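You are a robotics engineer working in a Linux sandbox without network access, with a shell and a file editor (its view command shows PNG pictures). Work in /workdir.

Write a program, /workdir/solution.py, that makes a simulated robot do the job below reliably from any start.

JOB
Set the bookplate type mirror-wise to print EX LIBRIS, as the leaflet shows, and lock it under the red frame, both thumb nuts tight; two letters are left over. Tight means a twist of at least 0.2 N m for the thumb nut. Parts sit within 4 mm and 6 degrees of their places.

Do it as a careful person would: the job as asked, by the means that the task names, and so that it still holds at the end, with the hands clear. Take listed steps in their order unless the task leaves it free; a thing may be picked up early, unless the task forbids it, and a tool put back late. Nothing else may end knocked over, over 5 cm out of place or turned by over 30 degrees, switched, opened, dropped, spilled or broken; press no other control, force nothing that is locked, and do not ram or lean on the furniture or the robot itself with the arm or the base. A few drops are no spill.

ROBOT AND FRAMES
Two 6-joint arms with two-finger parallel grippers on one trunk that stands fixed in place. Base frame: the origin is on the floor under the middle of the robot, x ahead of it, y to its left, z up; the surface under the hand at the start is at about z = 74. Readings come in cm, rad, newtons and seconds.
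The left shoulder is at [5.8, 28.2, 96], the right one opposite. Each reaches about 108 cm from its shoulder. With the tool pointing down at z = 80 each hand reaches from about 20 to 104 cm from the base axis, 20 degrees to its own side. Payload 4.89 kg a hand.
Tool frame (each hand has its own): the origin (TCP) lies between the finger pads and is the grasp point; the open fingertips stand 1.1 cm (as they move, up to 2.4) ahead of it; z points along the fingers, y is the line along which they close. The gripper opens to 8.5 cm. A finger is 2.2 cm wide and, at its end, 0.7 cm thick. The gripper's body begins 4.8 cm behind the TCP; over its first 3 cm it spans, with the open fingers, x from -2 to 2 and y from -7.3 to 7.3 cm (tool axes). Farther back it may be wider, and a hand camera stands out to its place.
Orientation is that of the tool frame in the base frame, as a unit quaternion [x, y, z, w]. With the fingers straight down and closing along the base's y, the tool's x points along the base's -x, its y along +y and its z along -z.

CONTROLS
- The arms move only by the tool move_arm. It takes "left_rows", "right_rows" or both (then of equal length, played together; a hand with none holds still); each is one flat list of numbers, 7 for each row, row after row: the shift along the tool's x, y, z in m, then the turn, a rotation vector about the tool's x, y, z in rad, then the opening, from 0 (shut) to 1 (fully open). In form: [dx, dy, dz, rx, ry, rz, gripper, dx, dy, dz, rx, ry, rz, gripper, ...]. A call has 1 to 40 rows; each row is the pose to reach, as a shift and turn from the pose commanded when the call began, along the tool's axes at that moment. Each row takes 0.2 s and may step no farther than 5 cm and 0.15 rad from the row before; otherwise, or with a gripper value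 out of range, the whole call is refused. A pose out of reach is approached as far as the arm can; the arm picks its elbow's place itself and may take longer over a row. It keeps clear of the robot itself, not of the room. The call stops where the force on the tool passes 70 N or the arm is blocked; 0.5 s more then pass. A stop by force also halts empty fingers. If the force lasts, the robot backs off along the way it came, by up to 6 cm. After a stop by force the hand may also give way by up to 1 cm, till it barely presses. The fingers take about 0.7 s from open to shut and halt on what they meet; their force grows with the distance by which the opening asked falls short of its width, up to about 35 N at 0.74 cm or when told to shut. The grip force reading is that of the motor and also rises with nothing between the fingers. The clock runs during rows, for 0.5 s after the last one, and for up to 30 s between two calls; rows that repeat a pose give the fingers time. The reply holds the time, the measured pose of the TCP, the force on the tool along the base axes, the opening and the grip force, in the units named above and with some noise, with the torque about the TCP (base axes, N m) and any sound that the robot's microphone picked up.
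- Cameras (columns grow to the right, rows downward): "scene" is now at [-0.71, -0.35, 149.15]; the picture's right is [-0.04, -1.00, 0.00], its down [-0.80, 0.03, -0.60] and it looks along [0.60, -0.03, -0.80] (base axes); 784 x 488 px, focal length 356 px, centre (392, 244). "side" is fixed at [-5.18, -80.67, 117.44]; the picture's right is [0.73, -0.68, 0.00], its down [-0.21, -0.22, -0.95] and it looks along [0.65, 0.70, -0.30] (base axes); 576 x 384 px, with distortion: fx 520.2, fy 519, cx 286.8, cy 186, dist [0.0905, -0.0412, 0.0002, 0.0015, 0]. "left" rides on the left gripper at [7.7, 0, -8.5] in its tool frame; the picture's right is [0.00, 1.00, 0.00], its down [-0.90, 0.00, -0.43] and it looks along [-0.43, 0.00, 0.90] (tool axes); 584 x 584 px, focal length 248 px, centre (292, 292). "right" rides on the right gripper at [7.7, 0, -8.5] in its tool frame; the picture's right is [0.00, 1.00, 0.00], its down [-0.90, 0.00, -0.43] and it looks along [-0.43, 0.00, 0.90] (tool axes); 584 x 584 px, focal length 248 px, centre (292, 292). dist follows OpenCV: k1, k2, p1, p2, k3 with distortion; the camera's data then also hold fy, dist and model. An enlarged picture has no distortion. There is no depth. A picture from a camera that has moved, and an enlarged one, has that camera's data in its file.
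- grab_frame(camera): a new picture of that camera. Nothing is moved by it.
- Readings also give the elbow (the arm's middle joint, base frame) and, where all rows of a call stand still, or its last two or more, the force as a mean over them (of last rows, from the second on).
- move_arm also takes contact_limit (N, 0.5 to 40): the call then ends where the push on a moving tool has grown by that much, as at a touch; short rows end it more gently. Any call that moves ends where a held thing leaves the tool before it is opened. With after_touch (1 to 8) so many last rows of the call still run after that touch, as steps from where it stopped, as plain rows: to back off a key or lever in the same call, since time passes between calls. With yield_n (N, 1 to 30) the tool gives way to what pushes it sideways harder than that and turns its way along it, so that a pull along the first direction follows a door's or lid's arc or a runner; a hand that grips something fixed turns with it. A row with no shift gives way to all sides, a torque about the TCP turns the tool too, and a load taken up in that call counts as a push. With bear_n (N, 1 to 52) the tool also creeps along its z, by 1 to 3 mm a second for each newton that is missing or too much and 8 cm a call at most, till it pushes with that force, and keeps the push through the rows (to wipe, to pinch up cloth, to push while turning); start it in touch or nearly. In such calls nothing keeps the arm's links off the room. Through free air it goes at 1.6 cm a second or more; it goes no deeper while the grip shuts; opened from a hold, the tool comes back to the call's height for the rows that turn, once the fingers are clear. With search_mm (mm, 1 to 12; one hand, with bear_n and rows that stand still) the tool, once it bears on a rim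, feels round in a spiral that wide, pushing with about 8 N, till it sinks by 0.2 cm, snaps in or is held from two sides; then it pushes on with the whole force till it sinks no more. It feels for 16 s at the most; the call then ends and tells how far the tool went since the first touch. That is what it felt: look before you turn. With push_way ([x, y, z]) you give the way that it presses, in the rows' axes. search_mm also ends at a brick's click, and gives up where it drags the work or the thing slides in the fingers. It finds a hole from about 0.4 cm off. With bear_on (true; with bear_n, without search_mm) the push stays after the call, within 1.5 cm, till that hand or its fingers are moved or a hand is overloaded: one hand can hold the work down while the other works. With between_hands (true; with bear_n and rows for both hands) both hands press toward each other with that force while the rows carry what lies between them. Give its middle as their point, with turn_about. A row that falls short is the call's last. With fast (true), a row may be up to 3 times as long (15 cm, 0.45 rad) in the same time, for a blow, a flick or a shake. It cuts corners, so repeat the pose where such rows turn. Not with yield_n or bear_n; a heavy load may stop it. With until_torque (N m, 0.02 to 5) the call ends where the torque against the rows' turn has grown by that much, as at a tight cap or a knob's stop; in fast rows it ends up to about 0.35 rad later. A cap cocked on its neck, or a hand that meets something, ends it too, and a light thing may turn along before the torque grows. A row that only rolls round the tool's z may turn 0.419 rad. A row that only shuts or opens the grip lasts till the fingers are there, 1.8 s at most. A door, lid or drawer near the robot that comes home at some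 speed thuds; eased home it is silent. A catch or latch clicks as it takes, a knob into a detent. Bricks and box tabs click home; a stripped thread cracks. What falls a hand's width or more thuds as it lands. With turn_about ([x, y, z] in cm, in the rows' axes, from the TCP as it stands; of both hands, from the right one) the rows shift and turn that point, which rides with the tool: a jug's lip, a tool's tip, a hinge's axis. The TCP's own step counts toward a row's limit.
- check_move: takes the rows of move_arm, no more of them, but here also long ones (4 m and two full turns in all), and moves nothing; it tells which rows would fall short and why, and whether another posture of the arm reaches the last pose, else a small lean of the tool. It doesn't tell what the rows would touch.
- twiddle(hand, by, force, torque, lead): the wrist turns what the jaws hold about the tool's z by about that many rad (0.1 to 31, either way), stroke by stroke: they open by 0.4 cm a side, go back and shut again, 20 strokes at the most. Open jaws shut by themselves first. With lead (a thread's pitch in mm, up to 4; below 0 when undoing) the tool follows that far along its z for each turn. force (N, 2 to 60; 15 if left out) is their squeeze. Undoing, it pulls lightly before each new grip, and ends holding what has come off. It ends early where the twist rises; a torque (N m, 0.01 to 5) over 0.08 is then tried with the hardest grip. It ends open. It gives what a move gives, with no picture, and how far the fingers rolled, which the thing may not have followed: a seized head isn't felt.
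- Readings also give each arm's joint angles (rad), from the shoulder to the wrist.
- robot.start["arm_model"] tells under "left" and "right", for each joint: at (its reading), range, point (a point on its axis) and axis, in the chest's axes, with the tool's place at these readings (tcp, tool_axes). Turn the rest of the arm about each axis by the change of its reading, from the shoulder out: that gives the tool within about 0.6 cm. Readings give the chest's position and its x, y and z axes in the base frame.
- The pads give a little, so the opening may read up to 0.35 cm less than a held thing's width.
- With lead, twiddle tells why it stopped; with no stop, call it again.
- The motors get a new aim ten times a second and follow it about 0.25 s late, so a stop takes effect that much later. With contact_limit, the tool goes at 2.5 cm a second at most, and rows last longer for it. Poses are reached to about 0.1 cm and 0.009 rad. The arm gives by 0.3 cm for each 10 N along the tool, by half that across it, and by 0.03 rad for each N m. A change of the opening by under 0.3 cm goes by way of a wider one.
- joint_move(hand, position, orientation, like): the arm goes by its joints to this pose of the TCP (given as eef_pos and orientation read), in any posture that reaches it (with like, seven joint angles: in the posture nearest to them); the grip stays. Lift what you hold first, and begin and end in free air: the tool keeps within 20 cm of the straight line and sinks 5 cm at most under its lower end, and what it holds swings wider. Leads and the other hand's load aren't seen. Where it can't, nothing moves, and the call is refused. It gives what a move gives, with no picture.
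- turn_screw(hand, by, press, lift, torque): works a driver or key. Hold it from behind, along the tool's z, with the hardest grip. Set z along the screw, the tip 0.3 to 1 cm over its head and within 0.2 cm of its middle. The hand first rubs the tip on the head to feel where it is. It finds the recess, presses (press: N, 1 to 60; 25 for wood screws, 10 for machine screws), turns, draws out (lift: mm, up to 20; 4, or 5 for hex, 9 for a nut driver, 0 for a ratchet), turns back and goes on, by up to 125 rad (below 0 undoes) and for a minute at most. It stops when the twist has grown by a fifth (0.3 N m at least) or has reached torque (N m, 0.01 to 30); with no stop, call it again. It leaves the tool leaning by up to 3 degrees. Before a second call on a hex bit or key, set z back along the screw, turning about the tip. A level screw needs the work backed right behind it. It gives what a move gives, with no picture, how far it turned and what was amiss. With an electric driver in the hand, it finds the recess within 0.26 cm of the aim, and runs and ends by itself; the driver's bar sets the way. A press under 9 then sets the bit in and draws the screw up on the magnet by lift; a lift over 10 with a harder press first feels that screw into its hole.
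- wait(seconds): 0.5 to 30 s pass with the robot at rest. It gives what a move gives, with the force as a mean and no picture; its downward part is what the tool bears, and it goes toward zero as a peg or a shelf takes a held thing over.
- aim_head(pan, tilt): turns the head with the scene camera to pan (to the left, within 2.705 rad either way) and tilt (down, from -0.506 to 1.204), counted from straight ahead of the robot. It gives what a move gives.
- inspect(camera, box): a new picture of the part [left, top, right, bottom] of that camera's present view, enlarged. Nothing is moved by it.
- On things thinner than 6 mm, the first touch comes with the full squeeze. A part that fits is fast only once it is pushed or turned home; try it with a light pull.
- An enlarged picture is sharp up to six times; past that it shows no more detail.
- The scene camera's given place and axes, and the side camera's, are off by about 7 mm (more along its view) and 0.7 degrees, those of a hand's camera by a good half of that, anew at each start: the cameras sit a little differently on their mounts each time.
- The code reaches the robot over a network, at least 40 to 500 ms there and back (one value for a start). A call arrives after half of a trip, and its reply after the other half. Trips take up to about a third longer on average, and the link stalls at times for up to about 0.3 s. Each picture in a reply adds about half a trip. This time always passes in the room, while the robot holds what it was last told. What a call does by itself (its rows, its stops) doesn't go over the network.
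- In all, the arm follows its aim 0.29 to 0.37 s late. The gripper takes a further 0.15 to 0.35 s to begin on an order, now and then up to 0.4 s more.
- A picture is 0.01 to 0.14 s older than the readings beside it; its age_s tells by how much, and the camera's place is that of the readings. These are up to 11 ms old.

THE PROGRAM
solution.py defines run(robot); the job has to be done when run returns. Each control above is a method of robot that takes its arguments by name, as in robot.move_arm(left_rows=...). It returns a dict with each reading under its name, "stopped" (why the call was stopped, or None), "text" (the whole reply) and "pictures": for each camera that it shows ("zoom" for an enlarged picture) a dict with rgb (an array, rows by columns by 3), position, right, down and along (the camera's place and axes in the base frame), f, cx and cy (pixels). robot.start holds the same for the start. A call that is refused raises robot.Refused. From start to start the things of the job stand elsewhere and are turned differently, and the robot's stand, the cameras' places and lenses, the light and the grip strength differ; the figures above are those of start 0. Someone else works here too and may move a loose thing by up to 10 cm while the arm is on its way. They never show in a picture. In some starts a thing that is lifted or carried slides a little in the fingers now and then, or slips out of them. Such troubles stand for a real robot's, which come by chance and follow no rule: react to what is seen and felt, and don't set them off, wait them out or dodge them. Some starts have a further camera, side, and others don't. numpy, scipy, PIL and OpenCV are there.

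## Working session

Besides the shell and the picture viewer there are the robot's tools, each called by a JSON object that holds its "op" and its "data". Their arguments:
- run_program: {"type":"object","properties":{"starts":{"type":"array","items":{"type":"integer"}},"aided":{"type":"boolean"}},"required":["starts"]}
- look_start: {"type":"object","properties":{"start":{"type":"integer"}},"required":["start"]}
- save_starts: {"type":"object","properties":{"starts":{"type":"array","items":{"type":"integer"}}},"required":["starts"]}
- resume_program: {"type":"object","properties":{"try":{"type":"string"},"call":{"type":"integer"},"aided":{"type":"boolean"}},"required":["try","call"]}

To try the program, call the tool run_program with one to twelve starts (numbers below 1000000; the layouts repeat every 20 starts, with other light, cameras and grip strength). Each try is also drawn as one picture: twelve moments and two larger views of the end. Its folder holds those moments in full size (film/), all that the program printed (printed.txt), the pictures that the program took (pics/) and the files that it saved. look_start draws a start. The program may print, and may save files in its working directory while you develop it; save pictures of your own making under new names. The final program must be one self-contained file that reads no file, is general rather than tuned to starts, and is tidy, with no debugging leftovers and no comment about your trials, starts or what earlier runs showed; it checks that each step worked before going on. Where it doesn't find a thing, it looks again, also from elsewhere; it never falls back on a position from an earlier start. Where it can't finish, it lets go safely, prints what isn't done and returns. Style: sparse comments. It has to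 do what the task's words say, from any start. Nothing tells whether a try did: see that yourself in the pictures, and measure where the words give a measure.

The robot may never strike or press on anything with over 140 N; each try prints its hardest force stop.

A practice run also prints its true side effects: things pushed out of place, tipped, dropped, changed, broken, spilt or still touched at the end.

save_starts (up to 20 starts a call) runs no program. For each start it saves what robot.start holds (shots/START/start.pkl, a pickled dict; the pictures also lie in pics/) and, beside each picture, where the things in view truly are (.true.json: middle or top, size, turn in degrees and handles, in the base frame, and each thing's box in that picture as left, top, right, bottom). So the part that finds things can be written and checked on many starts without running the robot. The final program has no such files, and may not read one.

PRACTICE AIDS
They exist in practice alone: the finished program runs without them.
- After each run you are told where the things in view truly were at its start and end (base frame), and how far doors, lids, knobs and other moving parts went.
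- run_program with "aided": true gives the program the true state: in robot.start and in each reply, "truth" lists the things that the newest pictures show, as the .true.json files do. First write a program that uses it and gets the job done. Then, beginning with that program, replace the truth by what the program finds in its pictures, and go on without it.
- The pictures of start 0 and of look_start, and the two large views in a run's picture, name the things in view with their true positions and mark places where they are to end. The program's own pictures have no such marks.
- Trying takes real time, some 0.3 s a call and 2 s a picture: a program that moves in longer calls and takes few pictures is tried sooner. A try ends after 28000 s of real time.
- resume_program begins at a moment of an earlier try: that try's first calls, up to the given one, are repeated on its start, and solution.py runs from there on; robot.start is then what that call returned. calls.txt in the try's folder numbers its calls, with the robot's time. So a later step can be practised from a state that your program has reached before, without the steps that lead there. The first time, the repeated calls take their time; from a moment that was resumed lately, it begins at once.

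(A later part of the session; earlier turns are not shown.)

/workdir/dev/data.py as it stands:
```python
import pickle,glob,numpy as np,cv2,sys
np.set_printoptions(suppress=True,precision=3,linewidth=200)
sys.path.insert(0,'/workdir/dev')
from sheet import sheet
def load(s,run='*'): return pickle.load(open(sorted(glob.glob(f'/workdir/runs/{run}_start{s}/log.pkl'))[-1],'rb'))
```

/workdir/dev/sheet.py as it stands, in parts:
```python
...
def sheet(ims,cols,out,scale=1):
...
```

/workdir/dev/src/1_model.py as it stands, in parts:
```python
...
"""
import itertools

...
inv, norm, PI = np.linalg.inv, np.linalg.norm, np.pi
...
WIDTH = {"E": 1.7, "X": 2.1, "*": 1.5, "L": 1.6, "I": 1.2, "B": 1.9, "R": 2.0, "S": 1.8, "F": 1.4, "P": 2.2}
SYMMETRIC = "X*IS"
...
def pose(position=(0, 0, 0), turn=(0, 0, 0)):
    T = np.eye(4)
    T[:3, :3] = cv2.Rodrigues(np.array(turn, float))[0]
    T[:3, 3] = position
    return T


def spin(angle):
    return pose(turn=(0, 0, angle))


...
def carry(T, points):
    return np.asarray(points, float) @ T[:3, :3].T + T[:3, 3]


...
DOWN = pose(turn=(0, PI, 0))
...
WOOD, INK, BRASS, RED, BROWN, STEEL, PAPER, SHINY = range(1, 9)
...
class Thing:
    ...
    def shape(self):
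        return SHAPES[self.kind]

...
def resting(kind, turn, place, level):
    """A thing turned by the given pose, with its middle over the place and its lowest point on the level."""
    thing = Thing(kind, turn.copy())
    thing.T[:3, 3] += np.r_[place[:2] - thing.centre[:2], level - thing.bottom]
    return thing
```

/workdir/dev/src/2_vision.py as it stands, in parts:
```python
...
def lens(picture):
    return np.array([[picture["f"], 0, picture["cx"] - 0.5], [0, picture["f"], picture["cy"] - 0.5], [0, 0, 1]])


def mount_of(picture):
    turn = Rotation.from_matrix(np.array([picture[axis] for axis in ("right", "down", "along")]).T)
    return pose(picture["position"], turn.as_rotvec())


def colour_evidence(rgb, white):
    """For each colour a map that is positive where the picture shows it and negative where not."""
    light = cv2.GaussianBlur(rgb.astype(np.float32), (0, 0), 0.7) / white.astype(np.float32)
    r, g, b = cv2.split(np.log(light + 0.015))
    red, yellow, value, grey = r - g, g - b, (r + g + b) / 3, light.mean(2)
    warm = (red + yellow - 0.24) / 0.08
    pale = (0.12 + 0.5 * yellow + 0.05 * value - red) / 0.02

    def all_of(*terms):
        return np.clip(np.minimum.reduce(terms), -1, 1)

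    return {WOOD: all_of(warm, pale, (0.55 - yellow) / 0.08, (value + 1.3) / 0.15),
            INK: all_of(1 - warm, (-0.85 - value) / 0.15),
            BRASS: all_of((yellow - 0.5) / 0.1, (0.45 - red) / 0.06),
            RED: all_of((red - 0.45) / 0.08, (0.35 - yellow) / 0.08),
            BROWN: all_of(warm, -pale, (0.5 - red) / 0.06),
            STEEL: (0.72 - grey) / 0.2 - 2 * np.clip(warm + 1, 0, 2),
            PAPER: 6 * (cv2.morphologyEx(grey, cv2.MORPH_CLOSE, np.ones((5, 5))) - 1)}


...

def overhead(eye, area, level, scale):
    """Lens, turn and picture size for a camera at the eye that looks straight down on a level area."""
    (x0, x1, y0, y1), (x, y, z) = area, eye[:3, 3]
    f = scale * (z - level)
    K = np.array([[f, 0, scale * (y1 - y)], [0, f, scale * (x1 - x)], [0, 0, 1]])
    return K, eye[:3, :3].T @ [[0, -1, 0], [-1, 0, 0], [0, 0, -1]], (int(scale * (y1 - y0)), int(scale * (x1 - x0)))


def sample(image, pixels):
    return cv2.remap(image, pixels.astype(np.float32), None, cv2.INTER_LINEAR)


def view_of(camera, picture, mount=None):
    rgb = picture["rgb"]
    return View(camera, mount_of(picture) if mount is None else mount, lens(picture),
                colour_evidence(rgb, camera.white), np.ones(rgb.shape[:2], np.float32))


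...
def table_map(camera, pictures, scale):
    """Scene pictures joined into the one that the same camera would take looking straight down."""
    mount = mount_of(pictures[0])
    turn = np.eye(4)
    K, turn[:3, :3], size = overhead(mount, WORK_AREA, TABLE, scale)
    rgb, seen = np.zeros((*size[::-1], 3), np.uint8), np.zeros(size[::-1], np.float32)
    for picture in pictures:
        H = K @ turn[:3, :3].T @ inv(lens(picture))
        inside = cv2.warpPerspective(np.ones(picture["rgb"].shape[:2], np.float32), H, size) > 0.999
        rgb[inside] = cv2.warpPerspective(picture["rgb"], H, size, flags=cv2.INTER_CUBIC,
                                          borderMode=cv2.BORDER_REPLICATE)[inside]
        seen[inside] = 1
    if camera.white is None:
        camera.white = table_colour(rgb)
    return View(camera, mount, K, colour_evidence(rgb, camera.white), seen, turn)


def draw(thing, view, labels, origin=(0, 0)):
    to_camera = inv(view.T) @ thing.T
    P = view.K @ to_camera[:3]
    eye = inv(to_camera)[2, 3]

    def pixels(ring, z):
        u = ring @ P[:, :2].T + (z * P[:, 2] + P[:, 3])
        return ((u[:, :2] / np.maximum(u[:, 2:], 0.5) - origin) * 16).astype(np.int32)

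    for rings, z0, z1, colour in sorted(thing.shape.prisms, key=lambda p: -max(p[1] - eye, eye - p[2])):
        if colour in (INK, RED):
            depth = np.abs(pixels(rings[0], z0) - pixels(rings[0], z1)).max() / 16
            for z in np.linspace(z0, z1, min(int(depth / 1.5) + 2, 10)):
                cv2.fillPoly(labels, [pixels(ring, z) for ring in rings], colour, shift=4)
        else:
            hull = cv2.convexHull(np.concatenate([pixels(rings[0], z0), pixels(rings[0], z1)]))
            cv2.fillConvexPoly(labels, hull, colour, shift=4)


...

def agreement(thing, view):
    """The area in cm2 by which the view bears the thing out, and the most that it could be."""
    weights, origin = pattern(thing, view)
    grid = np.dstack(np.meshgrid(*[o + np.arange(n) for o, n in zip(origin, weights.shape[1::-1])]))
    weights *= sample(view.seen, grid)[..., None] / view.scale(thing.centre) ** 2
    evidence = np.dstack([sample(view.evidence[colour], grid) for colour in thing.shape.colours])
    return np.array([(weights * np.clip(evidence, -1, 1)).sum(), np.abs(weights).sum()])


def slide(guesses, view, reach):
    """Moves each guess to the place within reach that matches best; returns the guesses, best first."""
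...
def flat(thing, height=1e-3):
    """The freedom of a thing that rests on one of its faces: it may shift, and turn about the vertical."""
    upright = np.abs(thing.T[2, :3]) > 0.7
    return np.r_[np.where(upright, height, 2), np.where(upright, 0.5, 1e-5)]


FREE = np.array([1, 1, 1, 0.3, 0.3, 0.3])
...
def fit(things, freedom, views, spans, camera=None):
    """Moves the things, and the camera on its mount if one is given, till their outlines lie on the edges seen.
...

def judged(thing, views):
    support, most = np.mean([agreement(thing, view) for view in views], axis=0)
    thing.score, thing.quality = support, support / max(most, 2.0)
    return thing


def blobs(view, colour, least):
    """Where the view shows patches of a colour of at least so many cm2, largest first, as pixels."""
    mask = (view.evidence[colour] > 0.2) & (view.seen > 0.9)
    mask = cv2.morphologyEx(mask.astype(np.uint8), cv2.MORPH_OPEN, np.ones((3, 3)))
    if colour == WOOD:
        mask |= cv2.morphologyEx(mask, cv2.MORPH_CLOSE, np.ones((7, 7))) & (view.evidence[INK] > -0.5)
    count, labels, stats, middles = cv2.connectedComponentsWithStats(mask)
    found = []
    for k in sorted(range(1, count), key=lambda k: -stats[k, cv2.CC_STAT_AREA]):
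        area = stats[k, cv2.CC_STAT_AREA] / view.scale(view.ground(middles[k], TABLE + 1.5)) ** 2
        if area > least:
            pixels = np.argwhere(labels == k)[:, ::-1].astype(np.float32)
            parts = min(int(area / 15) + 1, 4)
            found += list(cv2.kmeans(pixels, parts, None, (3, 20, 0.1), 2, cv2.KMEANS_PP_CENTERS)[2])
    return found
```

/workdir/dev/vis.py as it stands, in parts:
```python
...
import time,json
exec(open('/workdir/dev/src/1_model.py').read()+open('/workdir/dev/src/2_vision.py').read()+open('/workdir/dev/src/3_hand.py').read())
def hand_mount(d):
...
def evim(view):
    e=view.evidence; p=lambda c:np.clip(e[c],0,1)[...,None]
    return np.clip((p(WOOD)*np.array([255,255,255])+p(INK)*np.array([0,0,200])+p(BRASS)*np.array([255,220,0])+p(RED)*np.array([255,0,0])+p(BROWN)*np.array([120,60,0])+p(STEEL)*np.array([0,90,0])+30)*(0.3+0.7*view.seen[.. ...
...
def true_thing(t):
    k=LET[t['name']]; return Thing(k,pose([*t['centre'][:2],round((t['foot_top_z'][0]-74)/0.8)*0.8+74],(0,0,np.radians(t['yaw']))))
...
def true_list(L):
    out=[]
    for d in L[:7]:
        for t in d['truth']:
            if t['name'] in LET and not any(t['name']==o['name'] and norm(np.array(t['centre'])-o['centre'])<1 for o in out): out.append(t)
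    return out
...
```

```bash
cd /workdir; cat dev/base.py; echo ------; cat solution.py | tail -120; echo -----; cat /tmp/a.py; cat dev/sheet.py
```

```text
import time, pickle
import numpy as np
from scipy.spatial.transform import Rotation as Rot

def Rz(a): return Rot.from_rotvec([0,0,a]).as_matrix()
def Ry(a): return Rot.from_rotvec([0,a,0]).as_matrix()
def Rx(a): return Rot.from_rotvec([a,0,0]).as_matrix()
DOWN=np.diag([-1.,1,-1])
class Bot:
    def __init__(s,robot):
        s.r=robot; s.last=robot.start; s.grip={'left':1.,'right':1.}; s.log=[]
    def pose(s,h):
        return np.array(s.last[h+'_eef_pos'],float),Rot.from_quat(s.last[h+'_orientation']).as_matrix()
    def go(s,h,p,R=None,grip=None,step=4.5,hold=1,**kw):
        p0,R0=s.pose(h)
        if R is None:R=R0
        if grip is not None: s.grip[h]=grip
        d=R0.T@(np.array(p)-p0); w=Rot.from_matrix(R0.T@R).as_rotvec()
        n=int(max(1,np.ceil(np.linalg.norm(d)/step),np.ceil(np.linalg.norm(w)/0.14)))
        rows=[]
        for i in list(range(1,n+1))+[n]*hold:
            rows+=list(d*i/n/100)+list(w*i/n)+[s.grip[h]]
        t=time.time()
        s.last=s.r.move_arm(**{h+'_rows':[float(x) for x in rows]},**kw)
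        p1,R1=s.pose(h)
        print(h,'go',np.round(p,2),'err',np.round(p1-p,3),np.round(Rot.from_matrix(R1@R.T).as_rotvec(),4),'stop',s.last['stopped'],'w',s.last[h+'_grip_width'],'F',s.last[h+'_force'],'t',s.last['t'],'real %.1f'%(time.time()-t))
        return s.last
    def snap(s,cam,box=None,tag=''):
        t=time.time()
        r=s.r.grab_frame(camera=cam) if box is None else s.r.inspect(camera=cam,box=[int(b) for b in box])
        pic=r['pictures']['zoom' if box is not None else cam]
        d=dict(pic); d['tag']=tag; d['cam']=cam; d['truth']=r.get('truth')
        if cam in('left','right'): d['tool']=s.pose(cam); d['width']=s.last[cam+'_grip_width']
        s.log.append(d)
        return pic
    def save(s,name='log.pkl'):
        pickle.dump(s.log,open(name,'wb'))
CAMP=np.array([7.7,0,-8.5]); CAMA=np.array([-0.43,0,0.903])
def look_pose(target,dist,yaw,tilt=0.):
    R=Rz(yaw)@Ry(tilt)@DOWN
    return np.array(target)-R@(CAMP+dist*CAMA),R
CR=np.array([[0,1,0],[-0.9032,0,-0.4293],[-0.4293,0,0.9032]])
def hand_px(b,h,X):
    p,R=b.pose(h); v=CR@(R.T@(np.array(X)-p)-CAMP)
    return 292+248.4*v[:2]/v[2], v[2]
def zoom_on(b,h,X,rad,tag=''):
    u,z=hand_px(b,h,X); r=max(248.4*rad/z,40)
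    u=np.clip(u,r,584-r)
    return b.snap(h,[u[0]-r,u[1]-r,u[0]+r,u[1]+r],tag)
def cam_pose(cam_at,yaw,tilt=0.):
    R=Rz(yaw)@Ry(tilt)@DOWN
    return np.array(cam_at)-R@CAMP,R
------
import time, pickle
import numpy as np
from scipy.spatial.transform import Rotation as Rot

def Rz(a): return Rot.from_rotvec([0,0,a]).as_matrix()
def Ry(a): return Rot.from_rotvec([0,a,0]).as_matrix()
def Rx(a): return Rot.from_rotvec([a,0,0]).as_matrix()
DOWN=np.diag([-1.,1,-1])
class Bot:
    def __init__(s,robot):
        s.r=robot; s.last=robot.start; s.grip={'left':1.,'right':1.}; s.log=[]
    def pose(s,h):
        return np.array(s.last[h+'_eef_pos'],float),Rot.from_quat(s.last[h+'_orientation']).as_matrix()
    def go(s,h,p,R=None,grip=None,step=4.5,hold=1,**kw):
        p0,R0=s.pose(h)
        if R is None:R=R0
        if grip is not None: s.grip[h]=grip
        d=R0.T@(np.array(p)-p0); w=Rot.from_matrix(R0.T@R).as_rotvec()
        n=int(max(1,np.ceil(np.linalg.norm(d)/step),np.ceil(np.linalg.norm(w)/0.14)))
        rows=[]
        for i in list(range(1,n+1))+[n]*hold:
            rows+=list(d*i/n/100)+list(w*i/n)+[s.grip[h]]
        t=time.time()
        s.last=s.r.move_arm(**{h+'_rows':[float(x) for x in rows]},**kw)
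        p1,R1=s.pose(h)
        print(h,'go',np.round(p,2),'err',np.round(p1-p,3),np.round(Rot.from_matrix(R1@R.T).as_rotvec(),4),'stop',s.last['stopped'],'w',s.last[h+'_grip_width'],'F',s.last[h+'_force'],'t',s.last['t'],'real %.1f'%(time.time()-t))
        return s.last
    def snap(s,cam,box=None,tag=''):
        t=time.time()
        r=s.r.grab_frame(camera=cam) if box is None else s.r.inspect(camera=cam,box=[int(b) for b in box])
        pic=r['pictures']['zoom' if box is not None else cam]
        d=dict(pic); d['tag']=tag; d['cam']=cam; d['truth']=r.get('truth')
        if cam in('left','right'): d['tool']=s.pose(cam); d['width']=s.last[cam+'_grip_width']
        s.log.append(d)
        return pic
    def save(s,name='log.pkl'):
        pickle.dump(s.log,open(name,'wb'))
CAMP=np.array([7.7,0,-8.5]); CAMA=np.array([-0.43,0,0.903])
def look_pose(target,dist,yaw,tilt=0.):
    R=Rz(yaw)@Ry(tilt)@DOWN
    return np.array(target)-R@(CAMP+dist*CAMA),R
CR=np.array([[0,1,0],[-0.9032,0,-0.4293],[-0.4293,0,0.9032]])
def hand_px(b,h,X):
    p,R=b.pose(h); v=CR@(R.T@(np.array(X)-p)-CAMP)
    return 292+248.4*v[:2]/v[2], v[2]
def zoom_on(b,h,X,rad,tag=''):
    u,z=hand_px(b,h,X); r=max(248.4*rad/z,40)
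    u=np.clip(u,r,584-r)
    return b.snap(h,[u[0]-r,u[1]-r,u[0]+r,u[1]+r],tag)
def cam_pose(cam_at,yaw,tilt=0.):
    R=Rz(yaw)@Ry(tilt)@DOWN
    return np.array(cam_at)-R@CAMP,R
def both(b,pl,pr):
    rows={}
    for h,p in(('left',pl),('right',pr)):
        p0,R0=b.pose(h); d=R0.T@(np.array(p)-p0); w=Rot.from_matrix(R0.T@DOWN).as_rotvec()
        rows[h+'_rows']=[float(x) for i in list(range(1,15))+[14]*2 for x in list(d*i/1400)+list(w*i/14)+[1]]
    b.last=b.r.move_arm(**rows)
def scene_box(pic,pts):
    R=np.array([pic['right'],pic['down'],pic['along']]); v=(np.array(pts)-pic['position'])@R.T
    u=v[:,:2]/v[:,2:]*pic['f']+[pic['cx'],pic['cy']]
    return [*np.clip(u.min(0),0,[784,488]),*np.clip(u.max(0),0,[784,488])]
def run(robot):
    import builtins
    pr=builtins.print; globals()['print']=lambda *a,**k:None
    t0=time.time()
    b=Bot(robot); T=robot.start['truth']
    both(b,[42,56,112],[42,-56,112])
    pic=b.snap('scene',None,'scene'); T=b.log[-1]['truth']
    for x0,x1 in((28,62),(58,98)):
        for y0,y1 in((-62,-15),(-19,26),(22,70)):
            b.snap('scene',scene_box(pic,[[x,y,z] for x in(x0,x1) for y in(y0,y1) for z in(74,78)]),'tile')
    h='left'; bed=np.array([t for t in T if t['name']=='type bed'][0]['centre'])
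    for y in(bed[1]+15,bed[1]-12):
        b.go(h,*cam_pose([42,y,114],0,-0.55),hold=3); b.snap(h,[92,20,492,420],'leaf')
    def cal(h):
        for yaw,tilt,dist in((0,-0.3,26),(1.3,0.1,24),(0,0.44,26),(-1.3,0.1,24)):
            p,R=look_pose(bed,dist,yaw,tilt); b.go(h,p,R,hold=4); b.snap(h,None,'cal')
        b.go(h,[bed[0]-3,bed[1],84],DOWN,hold=4,grip=0.5); b.snap(h,None,'cal')
    cal(h)
    def visit(h,things):
        while things:
            t=min(things,key=lambda t:np.linalg.norm(np.array(t['centre'])-b.pose(h)[0])); things.remove(t)
            c=np.array(t['centre']); yaw=np.random.uniform(-.8,.8)
            b.go(h,[c[0]-6*np.cos(yaw),c[1]-6*np.sin(yaw),86],Rz(yaw)@DOWN,hold=3); zoom_on(b,h,c,5,'look'); b.log[-1]['thing']=t
            if t['tilt'] or np.random.rand()<.3:
                yaw=-np.sign(yaw)*0.9
                b.go(h,[c[0]-1,c[1],83],Rz(yaw)@DOWN,hold=3); zoom_on(b,h,c,4,'near'); b.log[-1]['thing']=t
    visit(h,[t for t in T if 'block' in t['name']])
    b.go(h,[50,20,95],DOWN); b.go(h,[42,56,112],DOWN)
    h='right'
    fr=np.array([t for t in T if 'frame' in t['name']][0]['centre'])
    b.go(h,*look_pose(fr,24,0,0.1),hold=4); b.snap(h,None,'frame')
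    visit(h,[t for t in T if 'nut' in t['name']])
    b.save(); pr('t',b.last['t'],'real',time.time()-t0,'began',t0)
-----
exec(open('dev/vis.py').read())
P={}
for s in(24,25,27,32,37,38):
    print(s); L,left,sc,M,W,vs=prepare(s); T=true_list(L); t0=time.time()
    M=M.without([W['frame']])
    for col in(WOOD,BRASS):
        for px in blobs(M,col,2):
            p=M.ground(px,TABLE+1.5); lev=level_at(W,M.ground(px,TABLE+2.2)); p=M.ground(px,lev+1.4)
            t=recognise(col,p,lev,[M]); print(show(t,T))
    print(time.time()-t0)
    P[s]=(left,sc,W)
pickle.dump(P,open('/tmp/P.pkl','wb'))
import sys,numpy as np
from PIL import Image
def sheet(ims,cols,out,scale=1):
    ims=[np.array(Image.open(i).convert('RGB')) if isinstance(i,str) else i for i in ims]
    h=max(i.shape[0] for i in ims); w=max(i.shape[1] for i in ims)
    rows=(len(ims)+cols-1)//cols
    S=np.zeros((rows*h,cols*w,3),np.uint8)
    for k,i in enumerate(ims):
        if i.ndim==2: i=np.dstack([i]*3)
        S[k//cols*h:k//cols*h+i.shape[0],k%cols*w:k%cols*w+i.shape[1]]=i
    im=Image.fromarray(S)
    if scale!=1: im=im.resize((int(im.width*scale),int(im.height*scale)),Image.LANCZOS)
    im.save(out)
if __name__=='__main__':
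    sheet(sys.argv[4:],int(sys.argv[2]),sys.argv[1],float(sys.argv[3]))
```

View /workdir/start0/pics/000_scene.png

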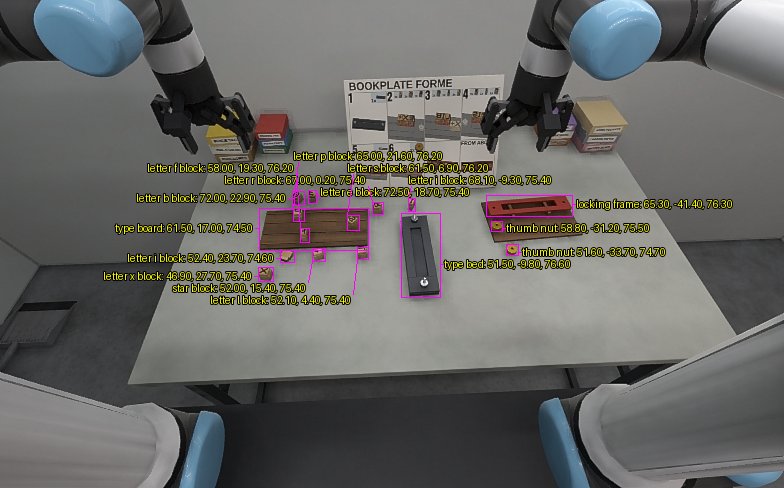

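```bash
cd /workdir; cat > /tmp/b.py <<'E'
exec(open('dev/vis.py').read())
ims=[]
for s in(24,25,27,32,37,38):
    L=load(s)
    z=[d for d in L if d['tag'] in('look','near')]
    print(s,len(z),z[0]['rgb'].shape,z[0]['f'])
    ims+=[cv2.resize(d['rgb'],(190,190),interpolation=cv2.INTER_AREA) for d in (z[:8]+z[-2:])]
sheet(ims,10,'my/z.png')
E
python /tmp/b.py
```

```text
24 18 (584, 584, 3) 1356.0
25 17 (584, 584, 3) 1395.1
27 13 (584, 584, 3) 1343.4
32 17 (584, 584, 3) 1356.0
37 18 (584, 584, 3) 1356.0
38 16 (584, 584, 3) 1343.4
```

View /workdir/my/z.png

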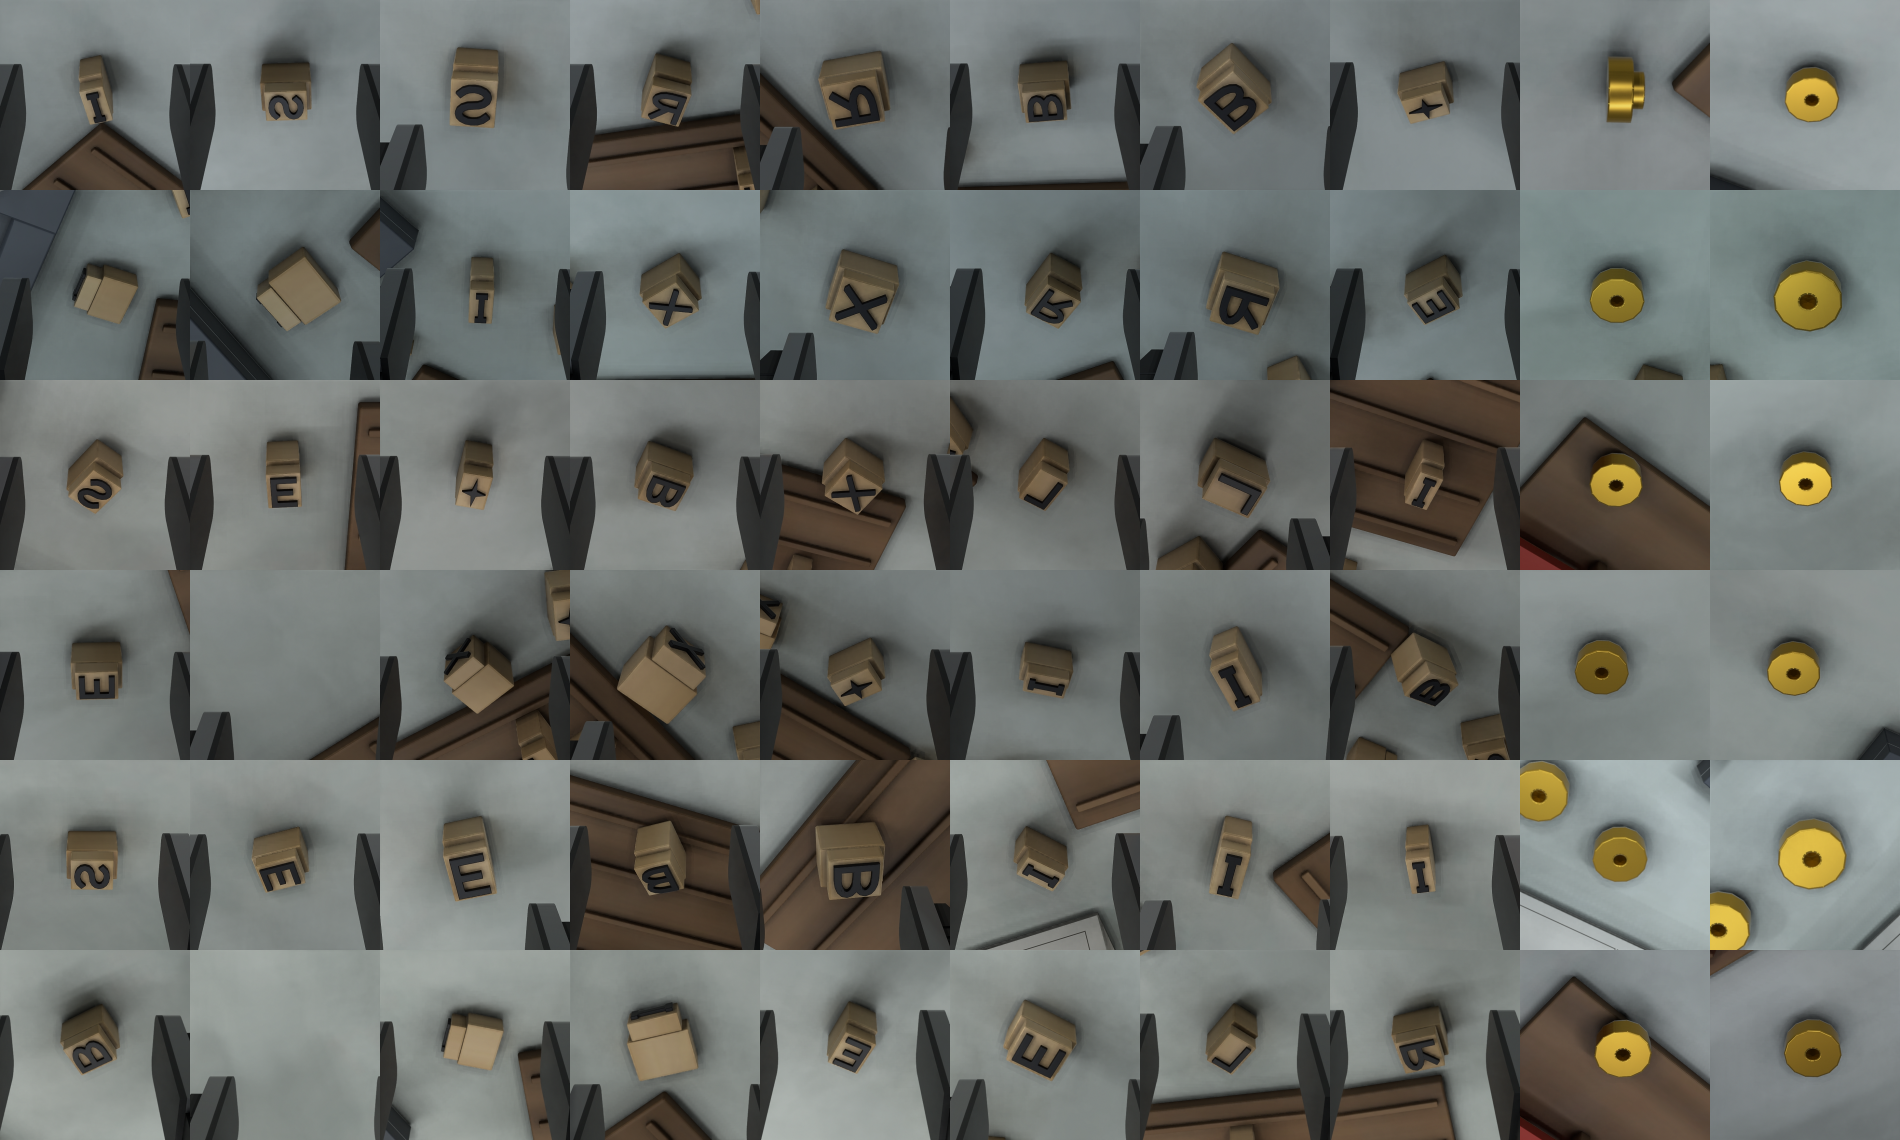

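```bash
cd /workdir; python - <<'E'
import re
p='dev/src/2_vision.py'; s=open(p).read()
a=s.index('def colour_evidence'); b=s.index('def overhead')
s=s[:a]+'''def patch(strength, grey, least):
    """Positive where a hue is strong for the brightness, out to where its strength has fallen to half."""
    excess = (strength / (grey + 0.02) - least) / 0.05
    core = cv2.morphologyEx((excess > 0).astype(np.uint8), cv2.MORPH_OPEN, np.ones((2, 2)))
    peak = cv2.dilate(strength * core, np.ones((5, 5)))
    return np.where(peak > 0, np.maximum(excess, (strength - peak / 2) / (0.2 * peak + 1e-6)), -1)


def colour_evidence(light):
    """For each colour a map that is positive where the picture shows it and negative where not."""
    def all_of(*terms):
        return np.clip(np.minimum.reduce(terms), -1, 1).astype(np.float32)

    r, g, b = cv2.split(cv2.GaussianBlur(light, (0, 0), 0.6))
    grey = (r + g + b) / 3
    paleness = cv2.GaussianBlur(2 * g - r - b + 0.037 * grey, (0, 0), 1.0) / (grey + 0.02) / 0.015
    warm = patch(r - b, grey, 0.3)
    brass = all_of(patch(g - b, grey, 0.55), (0.55 * grey - r + g) / 0.03)
    red = all_of(patch(r - g, grey, 0.55), (0.35 * grey - g + b) / 0.03)
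    plain = -cv2.dilate(np.maximum(brass, red), np.ones((5, 5)))
    return {WOOD: all_of(warm, paleness, plain, (grey - 0.2) / 0.05),
            INK: all_of(-warm, (0.55 - grey) / 0.08),
            BRASS: brass,
            RED: red,
            BROWN: all_of(warm, -paleness, plain),
            STEEL: (0.72 - grey) / 0.2 - 2 * np.clip(warm + 1, 0, 2),
            PAPER: 6 * (cv2.morphologyEx(grey, cv2.MORPH_CLOSE, np.ones((5, 5))) - 1)}


class View:
    """A picture, scaled so that the table is 1, with its camera. Pixels that are not `seen` count for nothing."""

    def __init__(self, camera, mount, K, light, seen, turn=np.eye(4)):
        self.camera, self.mount, self.K, self.light, self.seen, self.turn = camera, mount, K, light, seen, turn
        self.evidence = colour_evidence(light)

    @property
    def T(self):
        return self.mount @ self.camera.fix @ self.turn

    def project(self, points, T=np.eye(4)):
        local = carry(inv(self.T) @ T, points) @ self.K.T
        return local[..., :2] / np.maximum(local[..., 2:], 0.5)

    def scale(self, point):
        return self.K[0, 0] / max(carry(inv(self.T), point)[2], 0.5)

    def ground(self, pixel, level):
        T = self.T
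        ray = T[:3, :3] @ inv(self.K) @ np.r_[pixel, 1]
        return T[:3, 3] + ray * (level - T[2, 3]) / min(ray[2], -1e-3)

    def shows(self, points):
        return sample(self.seen, self.project(points)[None])[0] > 0.9

    def cut(self, point, radius, scale):
        """The square round a point as seen looking straight down, at no more than so many pixels a cm."""
        x, y, z = point
        scale = min(scale, self.scale(point))
        K, R, size = overhead(self.T, (x - radius, x + radius, y - radius, y + radius), z, scale)
        H = K @ R.T @ inv(self.K)
        window = (int(self.scale(point) / scale) // 2 * 2 + 1,) * 2
        light, seen = (cv2.warpPerspective(cv2.blur(image, window), H, size) for image in (self.light, self.seen))
        turn = self.turn.copy()
        turn[:3, :3] = turn[:3, :3] @ R
        return View(self.camera, self.mount, K, light, seen, turn)

    def without(self, things):
        labels = np.zeros(self.seen.shape, np.uint8)
        for thing in things:
            draw(thing, self, labels)
        view = copy.copy(self)
        view.seen = self.seen * (cv2.dilate(labels, np.ones((3, 3))) == 0)
        return view


'''+s[b:]
s=s.replace('''    return View(camera, mount_of(picture) if mount is None else mount, lens(picture),
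                colour_evidence(rgb, camera.white), np.ones(rgb.shape[:2], np.float32))''','''    return View(camera, mount_of(picture) if mount is None else mount, lens(picture),
                np.float32(rgb / camera.white), np.ones(rgb.shape[:2], np.float32))''')
s=s.replace("return View(camera, mount, K, colour_evidence(rgb, camera.white), seen, turn)","return View(camera, mount, K, np.float32(rgb / camera.white), seen, turn)")
a=s.index('def draw('); b=s.index('def agreement')
s=s[:a]+'''def draw(thing, view, labels, origin=(0, 0), zoom=1):
    to_camera = inv(view.T) @ thing.T
    P = view.K @ to_camera[:3]
    eye = -to_camera[:3, 2] @ to_camera[:3, 3]

    def pixels(ring, z):
        u = ring @ P[:, :2].T + (z * P[:, 2] + P[:, 3])
        return ((u[:, :2] / np.maximum(u[:, 2:], 0.5) - origin + 0.5) * 16 * zoom - 8).astype(np.int32)

    for rings, z0, z1, colour in sorted(thing.shape.prisms, key=lambda p: -max(p[1] - eye, eye - p[2])):
        ends = [(pixels(ring, z0), pixels(ring, z1)) for ring in rings]
        if colour in (INK, RED):
            for t in np.linspace(0, 1, min(np.abs(ends[0][0] - ends[0][1]).max() // 40 + 2, 10)):
                cv2.fillPoly(labels, [np.int32(a + t * (b - a)) for a, b in ends], colour, shift=4)
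        else:
            cv2.fillConvexPoly(labels, cv2.convexHull(np.concatenate(ends[0])), colour, shift=4)


def portrait(thing, view, zoom=1, rim=5):
    """The thing's colours as the view would show them, and the pixel of the portrait's corner."""
    corners = np.clip(view.project(thing.shape.corners, thing.T), -20, np.add(view.seen.shape[::-1], 20))
    origin = np.floor(corners.min(0)).astype(int) - rim
    labels = np.zeros(zoom * (np.ceil(corners.max(0)).astype(int) + rim + 1 - origin)[::-1], np.uint8)
    draw(thing, view, labels, origin, zoom)
    return labels, origin


def pattern(thing, view):
    """Weights for the thing's colours: positive on it, negative in a rim round it."""
    labels, origin = portrait(thing, view, zoom=3)
    weights = [np.float32(labels == colour) for colour in thing.shape.colours]
    width, weight = (31, 1.0) if thing.kind == "bed" else (13, 0.5)
    weights[0] -= weight * ((cv2.dilate(labels, np.ones((width, width))) > 0) & (labels == 0))
    return np.dstack([cv2.resize(w, None, fx=1 / 3, fy=1 / 3, interpolation=cv2.INTER_AREA) for w in weights]), origin


'''+s[b:]
a=s.index('FACES = '); b=s.index('def judged')
s=s[:a]+'''ON_SIDE, ON_END = pose(turn=(0, PI / 2, 0)), pose(turn=(PI / 2, 0, 0))


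def guesses_at(colour, place, level, upright):
    turns = [spin(a) for a in np.arange(0, 2 * PI, PI / 10)]
    if colour == BRASS:
        cases = [("nut", face) for face in ([turns[0], DOWN] if upright else [turn @ ON_SIDE for turn in turns])]
    elif upright:
        cases = [(letter, turn) for letter in WIDTH for turn in turns[:10 if letter in SYMMETRIC else 20]]
    else:
        cases = [(letter, turn @ face) for letter in "IEX" for face in (ON_SIDE, ON_END) for turn in turns]
        cases += [(letter, turn @ DOWN) for letter in "IEX" for turn in turns[:10]]
    return [resting(kind, turn, place, level) for kind, turn in cases]


def lookalikes(thing):
    """The other blocks that could lie just so."""
    return [resting(letter, thing.T @ spin(a), thing.centre, thing.bottom) for letter in WIDTH
            for a in (0, PI)[:1 if letter in SYMMETRIC else 2] if thing.kind != "nut"]


def recognise(colour, place, level, views):
    """The block or nut that best explains the views round a place, with a score for each kind."""
    coarse = views[0].cut(place, 4.5, 12)
    fine = [view.cut(place, 4.5, 24) for view in views]
    height = 0.5 if len(views) > 1 else 0.02

    def settled(guess, spans=(0.6, 0.35, 0.2)):
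        fit([guess], [flat(guess, height)], fine, spans)
        return judged(guess, fine)

    def loosened(guess):
        guess = Thing(guess.kind, guess.T)
        fit([guess], [FREE * np.repeat([min(2 * height + 0.25, 1), 1], 3)], fine, (0.6, 0.6, 0.45, 0.3, 0.2))
        judged(guess, fine).score -= 0.25
        return guess

    def ranked():
        return sorted(tried, key=lambda guess: -guess.score)

    tried = [settled(guess) for guess in slide(guesses_at(colour, place, level, True), coarse, 1.4)[:6]]
    if ranked()[0].quality < 0.9:
        tried += [settled(guess) for guess in slide(guesses_at(colour, place, level, False), coarse, 1.4)[:6]]
        tried += [loosened(guess) for guess in ranked()[:5]]
    tried += [settled(guess, (0.45, 0.2)) for guess in lookalikes(ranked()[0])]
    tried += [loosened(ranked()[0])]
    best = ranked()[0]
    best.scores = {guess.kind: guess.score - best.score for guess in ranked()[::-1]}
    return best


'''+s[b:]
s=s.replace("        if area > least:","        if least < area < 50:")
open(p,'w').write(s)
p='dev/src/1_model.py'; s=open(p).read(); s=s.replace("import itertools","import copy\nimport itertools"); open(p,'w').write(s)
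E
python /tmp/a.py 2>&1 | cut -c1-130
```

```text
24
cal [-0.048  0.024 -0.   ] -0.55 [-0.007  0.138  0.262] [-0.006  0.     0.006] [0.972 0.972 0.945 0.95  0.964]
 scene [ 0.208 -0.288  0.056] [-0.006  0.002  0.012] [0.98] [array([-0.219, -0.043]), array([ 0.283, -0.031]), array([ 0.15 , -0.1
 leaf [ -8.6  -0.7 -13.3] 0.0 5.2853007316589355
  I/I tilt  90/  0 err [18.   14.55 -0.14] yaw    0 q 0.87 next [('F', -0.3)]
  I/I tilt  90/  0 err [17.01 24.68 -0.14] yaw   34 q 0.58 next [('F', -0.12)]
!!L/I tilt  90/  0 err [16.37 20.01 -0.14] yaw   35 q -0.10 next [('I', -0.02)]
  E/E tilt   0/  0 err [ 0.32 -0.1   0.01] yaw   -3 q 0.77 next [('L', -0.54)]
  X/X tilt   0/  0 err [ 0.24 -0.12  0.01] yaw    1 q 0.75 next [('*', -1.45)]
!!P/E tilt   0/  0 err [-5.32  6.76  0.81] yaw  -49 q 0.77 next [('R', -1.3)]
  R/R tilt   0/  0 err [0.37 0.07 0.01] yaw   -1 q 0.77 next [('B', -0.53)]
  L/L tilt   0/  0 err [0.53 0.03 0.01] yaw   -0 q 0.83 next [('I', -1.05)]
  B/B tilt   0/  0 err [0.43 0.1  0.01] yaw    1 q 0.72 next [('S', -0.22)]
!!F/R tilt   0/  0 err [6.54 3.71 0.81] yaw -153 q 0.82 next [('*', -1.03)]
  I/I tilt   0/  0 err [ 0.32 -0.11  0.01] yaw    2 q 0.80 next [('*', -1.29)]
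  S/S tilt   0/  0 err [0.27 0.13 0.01] yaw   -3 q 0.77 next [('E', -0.85)]
!!I/* tilt 103/  0 err [ 0.91  0.82 -1.02] yaw    6 q 0.83 next [('F', -0.16)]
  I/I tilt   0/  0 err [0.23 0.05 0.01] yaw   -2 q 0.70 next [('F', -1.03)]
!!nut/I tilt   0/  0 err [25.95 22.42 -0.69] yaw   90 q 0.35 next []
  nut/nut tilt 180/  0 err [ 0.36 -0.06  0.01] yaw -166 q 0.81 next []
  nut/nut tilt  90/ 90 err [-0.33  0.15  0.05] yaw  107 q 0.72 next []
25.828049421310425
25
cal [-0.049 -0.03   0.   ] 0.48 [-0.246 -0.192 -0.114] [ 0.005 -0.005 -0.006] [0.975 0.971 0.973 0.96  0.966]
 scene [ 0.336  0.489 -0.523] [ 0.007  0.018 -0.002] [0.973] [array([0.068, 0.07 ]), array([-0.209,  0.005]), array([ 0.422, -0.20
 leaf [ -8.1  -0.4 -13.3] 0.0 5.077542304992676
!!I/L tilt  90/  0 err [16.46 13.46 -0.14] yaw  125 q 0.85 next [('F', -0.43)]
!!I/L tilt  90/  0 err [14.88 19.68 -0.14] yaw  -15 q -0.15 next [('L', -0.48)]
!!I/L tilt 180/  0 err [14.95 23.41  0.01] yaw  -21 q 0.53 next [('E', -0.34)]
!!P/L tilt   0/  0 err [-9.77 -4.44  0.81] yaw  -55 q 0.76 next [('X', -0.17)]
  B/B tilt   0/  0 err [-0.05  0.07  0.01] yaw   -2 q 0.75 next [('E', -0.29)]
  S/S tilt   0/  0 err [ 0.11 -0.03  0.01] yaw    3 q 0.75 next [('E', -0.19)]
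!!E/L tilt 100/  0 err [ 0.21  0.22 -0.25] yaw  175 q 0.79 next [('L', -0.02)]
!!E/R tilt  90/  0 err [ 0.39  0.28 -0.59] yaw  -87 q 0.80 next [('S', -0.06)]
!!L/X tilt  90/  0 err [ 0.41  0.13 -0.64] yaw   77 q 0.75 next [('E', -0.02)]
!!L/E tilt   0/  0 err [-0.08  0.04  0.01] yaw   -1 q 0.71 next [('F', -0.17)]
!!E/X tilt 180/  0 err [10.23 10.14  0.81] yaw   62 q 0.73 next [('F', -0.08)]
  I/I tilt  90/ 90 err [ 0.02 -0.03 -0.04] yaw   62 q 0.87 next [('E', -0.42)]
  */* tilt 180/ 90 err [-0.58 -0.1   0.11] yaw    1 q 0.90 next [('F', -0.04)]
  I/I tilt   0/  0 err [ 0.11 -0.11  0.01] yaw   -3 q 0.71 next [('*', -1.11)]
!!nut/L tilt  90/  0 err [24.12 23.19 -0.05] yaw  163 q -0.22 next []
  nut/nut tilt 180/  0 err [ 0.43 -0.15  0.01] yaw  -59 q 0.83 next []
  nut/nut tilt 180/  0 err [ 0.5  -0.22  0.01] yaw  119 q 0.82 next []
27.76769709587097
27
cal [0.084 0.055 0.   ] -0.21 [-0.    -0.204  0.153] [-0.007  0.005 -0.002] [0.827 0.961 0.973 0.973 0.785]
 scene [-0.224  0.092  0.18 ] [0.003 0.    0.008] [0.973] [array([0.108, 0.048]), array([-0.121, -0.016]), array([ 0.395, -0.095])
 leaf [ -8.1  -0.  -13.3] 1.0 5.314088582992554
!!R/B tilt  90/  0 err [-25.83  -2.1   -0.14] yaw   24 q 0.65 next [('B', -0.03)]
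!!I/* tilt  90/  0 err [-26.95   3.86  -0.14] yaw  -43 q 0.62 next [('E', -0.41)]
!!X/I tilt  98/  0 err [ 3.45 -4.82 -0.26] yaw    1 q 0.75 next [('P', -0.05)]
  R/R tilt   0/  0 err [0.02 0.07 0.01] yaw    3 q 0.75 next [('P', -0.23)]
  X/X tilt   0/  0 err [0.06 0.03 0.01] yaw   -1 q 0.76 next [('R', -1.72)]
!!I/nut tilt 163/  0 err [-31.2   -2.1    0.71] yaw -160 q 0.26 next [('F', -0.45)]
!!S/B tilt   0/  0 err [-0.01 -0.    0.01] yaw   -0 q 0.75 next [('E', -0.08)]
!!F/I tilt   0/  0 err [-3.72 -7.16  0.01] yaw    1 q 0.78 next [('E', -0.3)]
  I/I tilt  90/  0 err [ 0.14  0.07 -0.14] yaw    3 q 0.78 next [('F', -0.27)]
  I/I tilt   0/  0 err [0.02 0.03 0.01] yaw    0 q 0.77 next [('E', -0.57)]
!!I/* tilt  90/  0 err [ 0.73  0.34 -0.84] yaw   56 q 0.81 next [('F', -0.08)]
  S/S tilt   0/  0 err [0.13 0.1  0.01] yaw    2 q 0.70 next [('E', -0.42)]
  L/L tilt   0/  0 err [ 0.03 -0.    0.01] yaw    2 q 0.80 next [('I', -0.88)]
  E/E tilt   0/  0 err [0.08 0.02 0.01] yaw    1 q 0.72 next [('L', -0.33)]
  nut/nut tilt   0/  0 err [0.13 0.06 0.01] yaw -144 q 0.74 next []
  nut/nut tilt 180/  0 err [0.44 0.07 0.01] yaw   22 q 0.83 next []
27.928438663482666
32
cal [-0.027 -0.001 -0.   ] -0.4 [-0.009 -0.329  0.47 ] [-0.006 -0.001 -0.002] [0.967 0.972 0.97  0.972 0.965]
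 scene [ 0.252 -0.301  0.235] [0.004 0.009 0.004] [0.98] [array([-0.036,  0.011]), array([-0.212,  0.002]), array([ 0.278, -0.144]
 leaf [ -7.5  -0.7 -13.3] -1.0 5.315156698226929
!!L/nut tilt   0/  0 err [-23.81  -1.25   0.71] yaw  159 q 0.51 next [('F', -0.26)]
!!B/nut tilt 156/  0 err [-24.38 -11.43   0.72] yaw  -47 q 0.86 next [('E', -0.01)]
!!L/I tilt  90/  0 err [15.61 19.61 -0.14] yaw  -59 q -0.14 next [('I', -0.18)]
!!L/S tilt  90/ 90 err [-0.17 -0.02 -0.04] yaw    1 q 0.94 next [('E', -0.05)]
!!P/I tilt   0/  0 err [-9.28 -1.92  0.81] yaw  -88 q 0.74 next [('E', -0.97)]
!!E/B tilt  90/ 20 err [ 0.43  0.   -0.99] yaw  -26 q 0.72 next [('S', -0.0)]
  R/R tilt   0/  0 err [-0.02  0.02  0.01] yaw   -2 q 0.78 next [('B', -0.56)]
  X/X tilt  95/ 90 err [ 0.06  0.   -0.09] yaw    2 q 0.87 next [('R', -1.34)]
  I/I tilt   0/  0 err [-0.2  -0.05  0.01] yaw   -5 q 0.73 next [('F', -0.84)]
  */* tilt   0/  0 err [ 0.04 -0.01  0.01] yaw    4 q 0.80 next [('E', -0.51)]
  E/E tilt   0/  0 err [-0.04  0.    0.01] yaw    3 q 0.80 next [('L', -0.33)]
!!F/X tilt   0/ 90 err [5.29 0.69 1.21] yaw   77 q 0.79 next [('E', -0.92)]
  L/L tilt  90/  0 err [ 0.02 -0.02 -0.14] yaw  178 q 0.79 next [('*', -0.18)]
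  I/I tilt   0/  0 err [-0.07 -0.    0.01] yaw   -4 q 0.80 next [('*', -1.27)]
!!P/I tilt  90/  0 err [-27.27 -16.42  -0.14] yaw   17 q 0.68 next [('F', -0.0)]
  nut/nut tilt 180/  0 err [ 0.44 -0.19  0.01] yaw -142 q 0.84 next []
  nut/nut tilt 180/  0 err [ 0.39 -0.12  0.01] yaw  -39 q 0.83 next []
29.26769733428955
37
cal [ 0.021  0.044 -0.   ] 0.35 [ 0.232 -0.052  0.374] [0.005 0.001 0.004] [0.974 0.967 0.973 0.964 0.968]
 scene [-0.219 -0.005  0.484] [ 0.006 -0.004 -0.007] [0.972] [array([-0.08 ,  0.144]), array([0.164, 0.03 ]), array([ 0.102, -0.10
 leaf [ -8.9  -0.5 -13.3] -1.0 5.2287514209747314
!!I/R tilt 180/  0 err [21.13 19.14  0.01] yaw -101 q 0.56 next [('E', -0.09)]
!!E/R tilt  86/  0 err [22.46  9.06  0.01] yaw   46 q 0.83 next [('S', -0.04)]
!!B/R tilt  90/  0 err [23.98  9.15 -0.49] yaw   24 q 0.62 next [('E', -0.01)]
!!P/X tilt  90/ 20 err [ 0.52  0.15 -0.54] yaw    4 q 0.70 next [('X', -0.07)]
!!P/X tilt   0/ 20 err [-4.28 -2.03  0.41] yaw    1 q 0.81 next [('R', -1.57)]
  R/R tilt   0/  0 err [0.32 0.13 0.01] yaw   -1 q 0.76 next [('P', -0.39)]
  B/B tilt  14/ 10 err [ 0.52  0.11 -0.6 ] yaw    1 q 0.86 next [('R', -0.39)]
  S/S tilt   0/  0 err [0.   0.01 0.01] yaw   -2 q 0.76 next [('E', -0.82)]
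!!F/B tilt   0/ 10 err [ 1.2   9.17 -0.29] yaw  141 q 0.82 next [('*', -0.95)]
  L/L tilt   0/  0 err [0.32 0.25 0.01] yaw    1 q 0.80 next [('I', -0.68)]
  I/I tilt   0/  0 err [0.12 0.02 0.01] yaw   -2 q 0.82 next [('*', -1.42)]
  E/E tilt   0/  0 err [0.17 0.04 0.01] yaw   -3 q 0.74 next [('L', -0.12)]
!!L/* tilt 172/  0 err [ 0.02 -0.09 -0.14] yaw   -4 q 0.84 next [('E', -0.03)]
  I/I tilt   0/  0 err [ 0.27 -0.    0.01] yaw   -1 q 0.77 next [('*', -2.21)]
!!nut/R tilt  90/  0 err [29.94 16.89 -0.05] yaw -106 q 0.14 next []
  nut/nut tilt 180/  0 err [ 0.46 -0.02  0.01] yaw -144 q 0.85 next []
  nut/nut tilt 180/  0 err [ 0.43 -0.08  0.01] yaw   83 q 0.84 next []
27.965972185134888
38
cal [ 0.01  -0.001 -0.   ] -0.29 [ 0.177  0.206 -0.144] [-0.003  0.004  0.004] [0.85  0.964 0.973 0.969 0.963]
 scene [-0.213 -0.015  1.686] [-0.01   0.009  0.005] [0.974] [array([-0.241, -0.078]), array([ 0.347, -0.066]), array([ 0.007, -0.
 leaf [ -8.5  -0.5 -13.3] 0.0 5.21908164024353
!!I/X tilt  90/  0 err [22.19  4.46 -0.14] yaw    6 q -0.27 next [('F', -0.18)]
!!P/I tilt   0/  0 err [-9.3   4.03  0.81] yaw   37 q 0.80 next [('R', -1.28)]
  */* tilt   0/  0 err [0.47 0.03 0.01] yaw    2 q 0.83 next [('E', -0.53)]
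  X/X tilt   0/  0 err [ 0.42 -0.04  0.01] yaw    0 q 0.80 next [('R', -1.48)]
  R/R tilt   0/  0 err [0.33 0.03 0.01] yaw    2 q 0.79 next [('B', -0.64)]
  S/S tilt  90/ 90 err [ 0.2  -0.11 -0.04] yaw   -0 q 0.92 next [('E', -0.11)]
  I/I tilt   0/  0 err [ 0.26 -0.1   0.01] yaw    4 q 0.80 next [('F', -1.34)]
  L/L tilt   0/  0 err [0.29 0.02 0.01] yaw   -2 q 0.84 next [('I', -1.02)]
!!F/L tilt   0/  0 err [ 8.23 -0.34  0.81] yaw -136 q 0.84 next [('*', -1.49)]
  I/I tilt  90/ 90 err [ 0.07 -0.06 -0.04] yaw    6 q 0.88 next [('F', -0.7)]
  E/E tilt   0/  0 err [0.3  0.06 0.01] yaw    2 q 0.79 next [('L', -0.19)]
  B/B tilt   0/  0 err [ 0.21 -0.03  0.01] yaw    2 q 0.78 next [('S', -0.68)]
  nut/nut tilt 180/  0 err [ 0.25 -0.2   0.01] yaw   14 q 0.85 next []
  nut/nut tilt 180/  0 err [ 0.16 -0.12  0.01] yaw   22 q 0.79 next []
23.287245988845825
```

```bash
cd /workdir; cat > /tmp/c.py <<'E'
exec(open('dev/vis.py').read())
P=pickle.load(open('/tmp/P.pkl','rb'))
ims=[]
for s in(24,25,27):
    L=load(s); left,sc,W=P[s]; M=table_map(sc,[d for d in L if d['tag']=='tile'],14); T=true_list(L)
    T=[t for t in T if t['tilt']==0]; T=T[:8]+T[-1:]
    rows=[[],[],[]]
    for t in T:
        th=true_thing(t); v=M.cut(th.centre,2.8,24)
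        fit([th],[flat(th,.02)],[v],(.6,.35,.2))
        up=lambda im,k=cv2.INTER_NEAREST:cv2.resize(im,(200,200),interpolation=k)
        rows[0].append(up(np.clip(v.light*200,0,255).astype(np.uint8))); rows[1].append(up(evim(v)))
        lab=np.zeros(np.array(v.seen.shape)*3,np.uint8); draw(th,v,lab,zoom=3)
        im=up(evim(v))//2+60; l=up(lab); im[cv2.morphologyEx(l,cv2.MORPH_GRADIENT,np.ones((2,2)))>0]=(255,0,0); rows[2].append(im)
    ims+=rows[0]+rows[2]
sheet(ims,9,'my/z.png')
E
python /tmp/c.py
```

```text
(no output)
```

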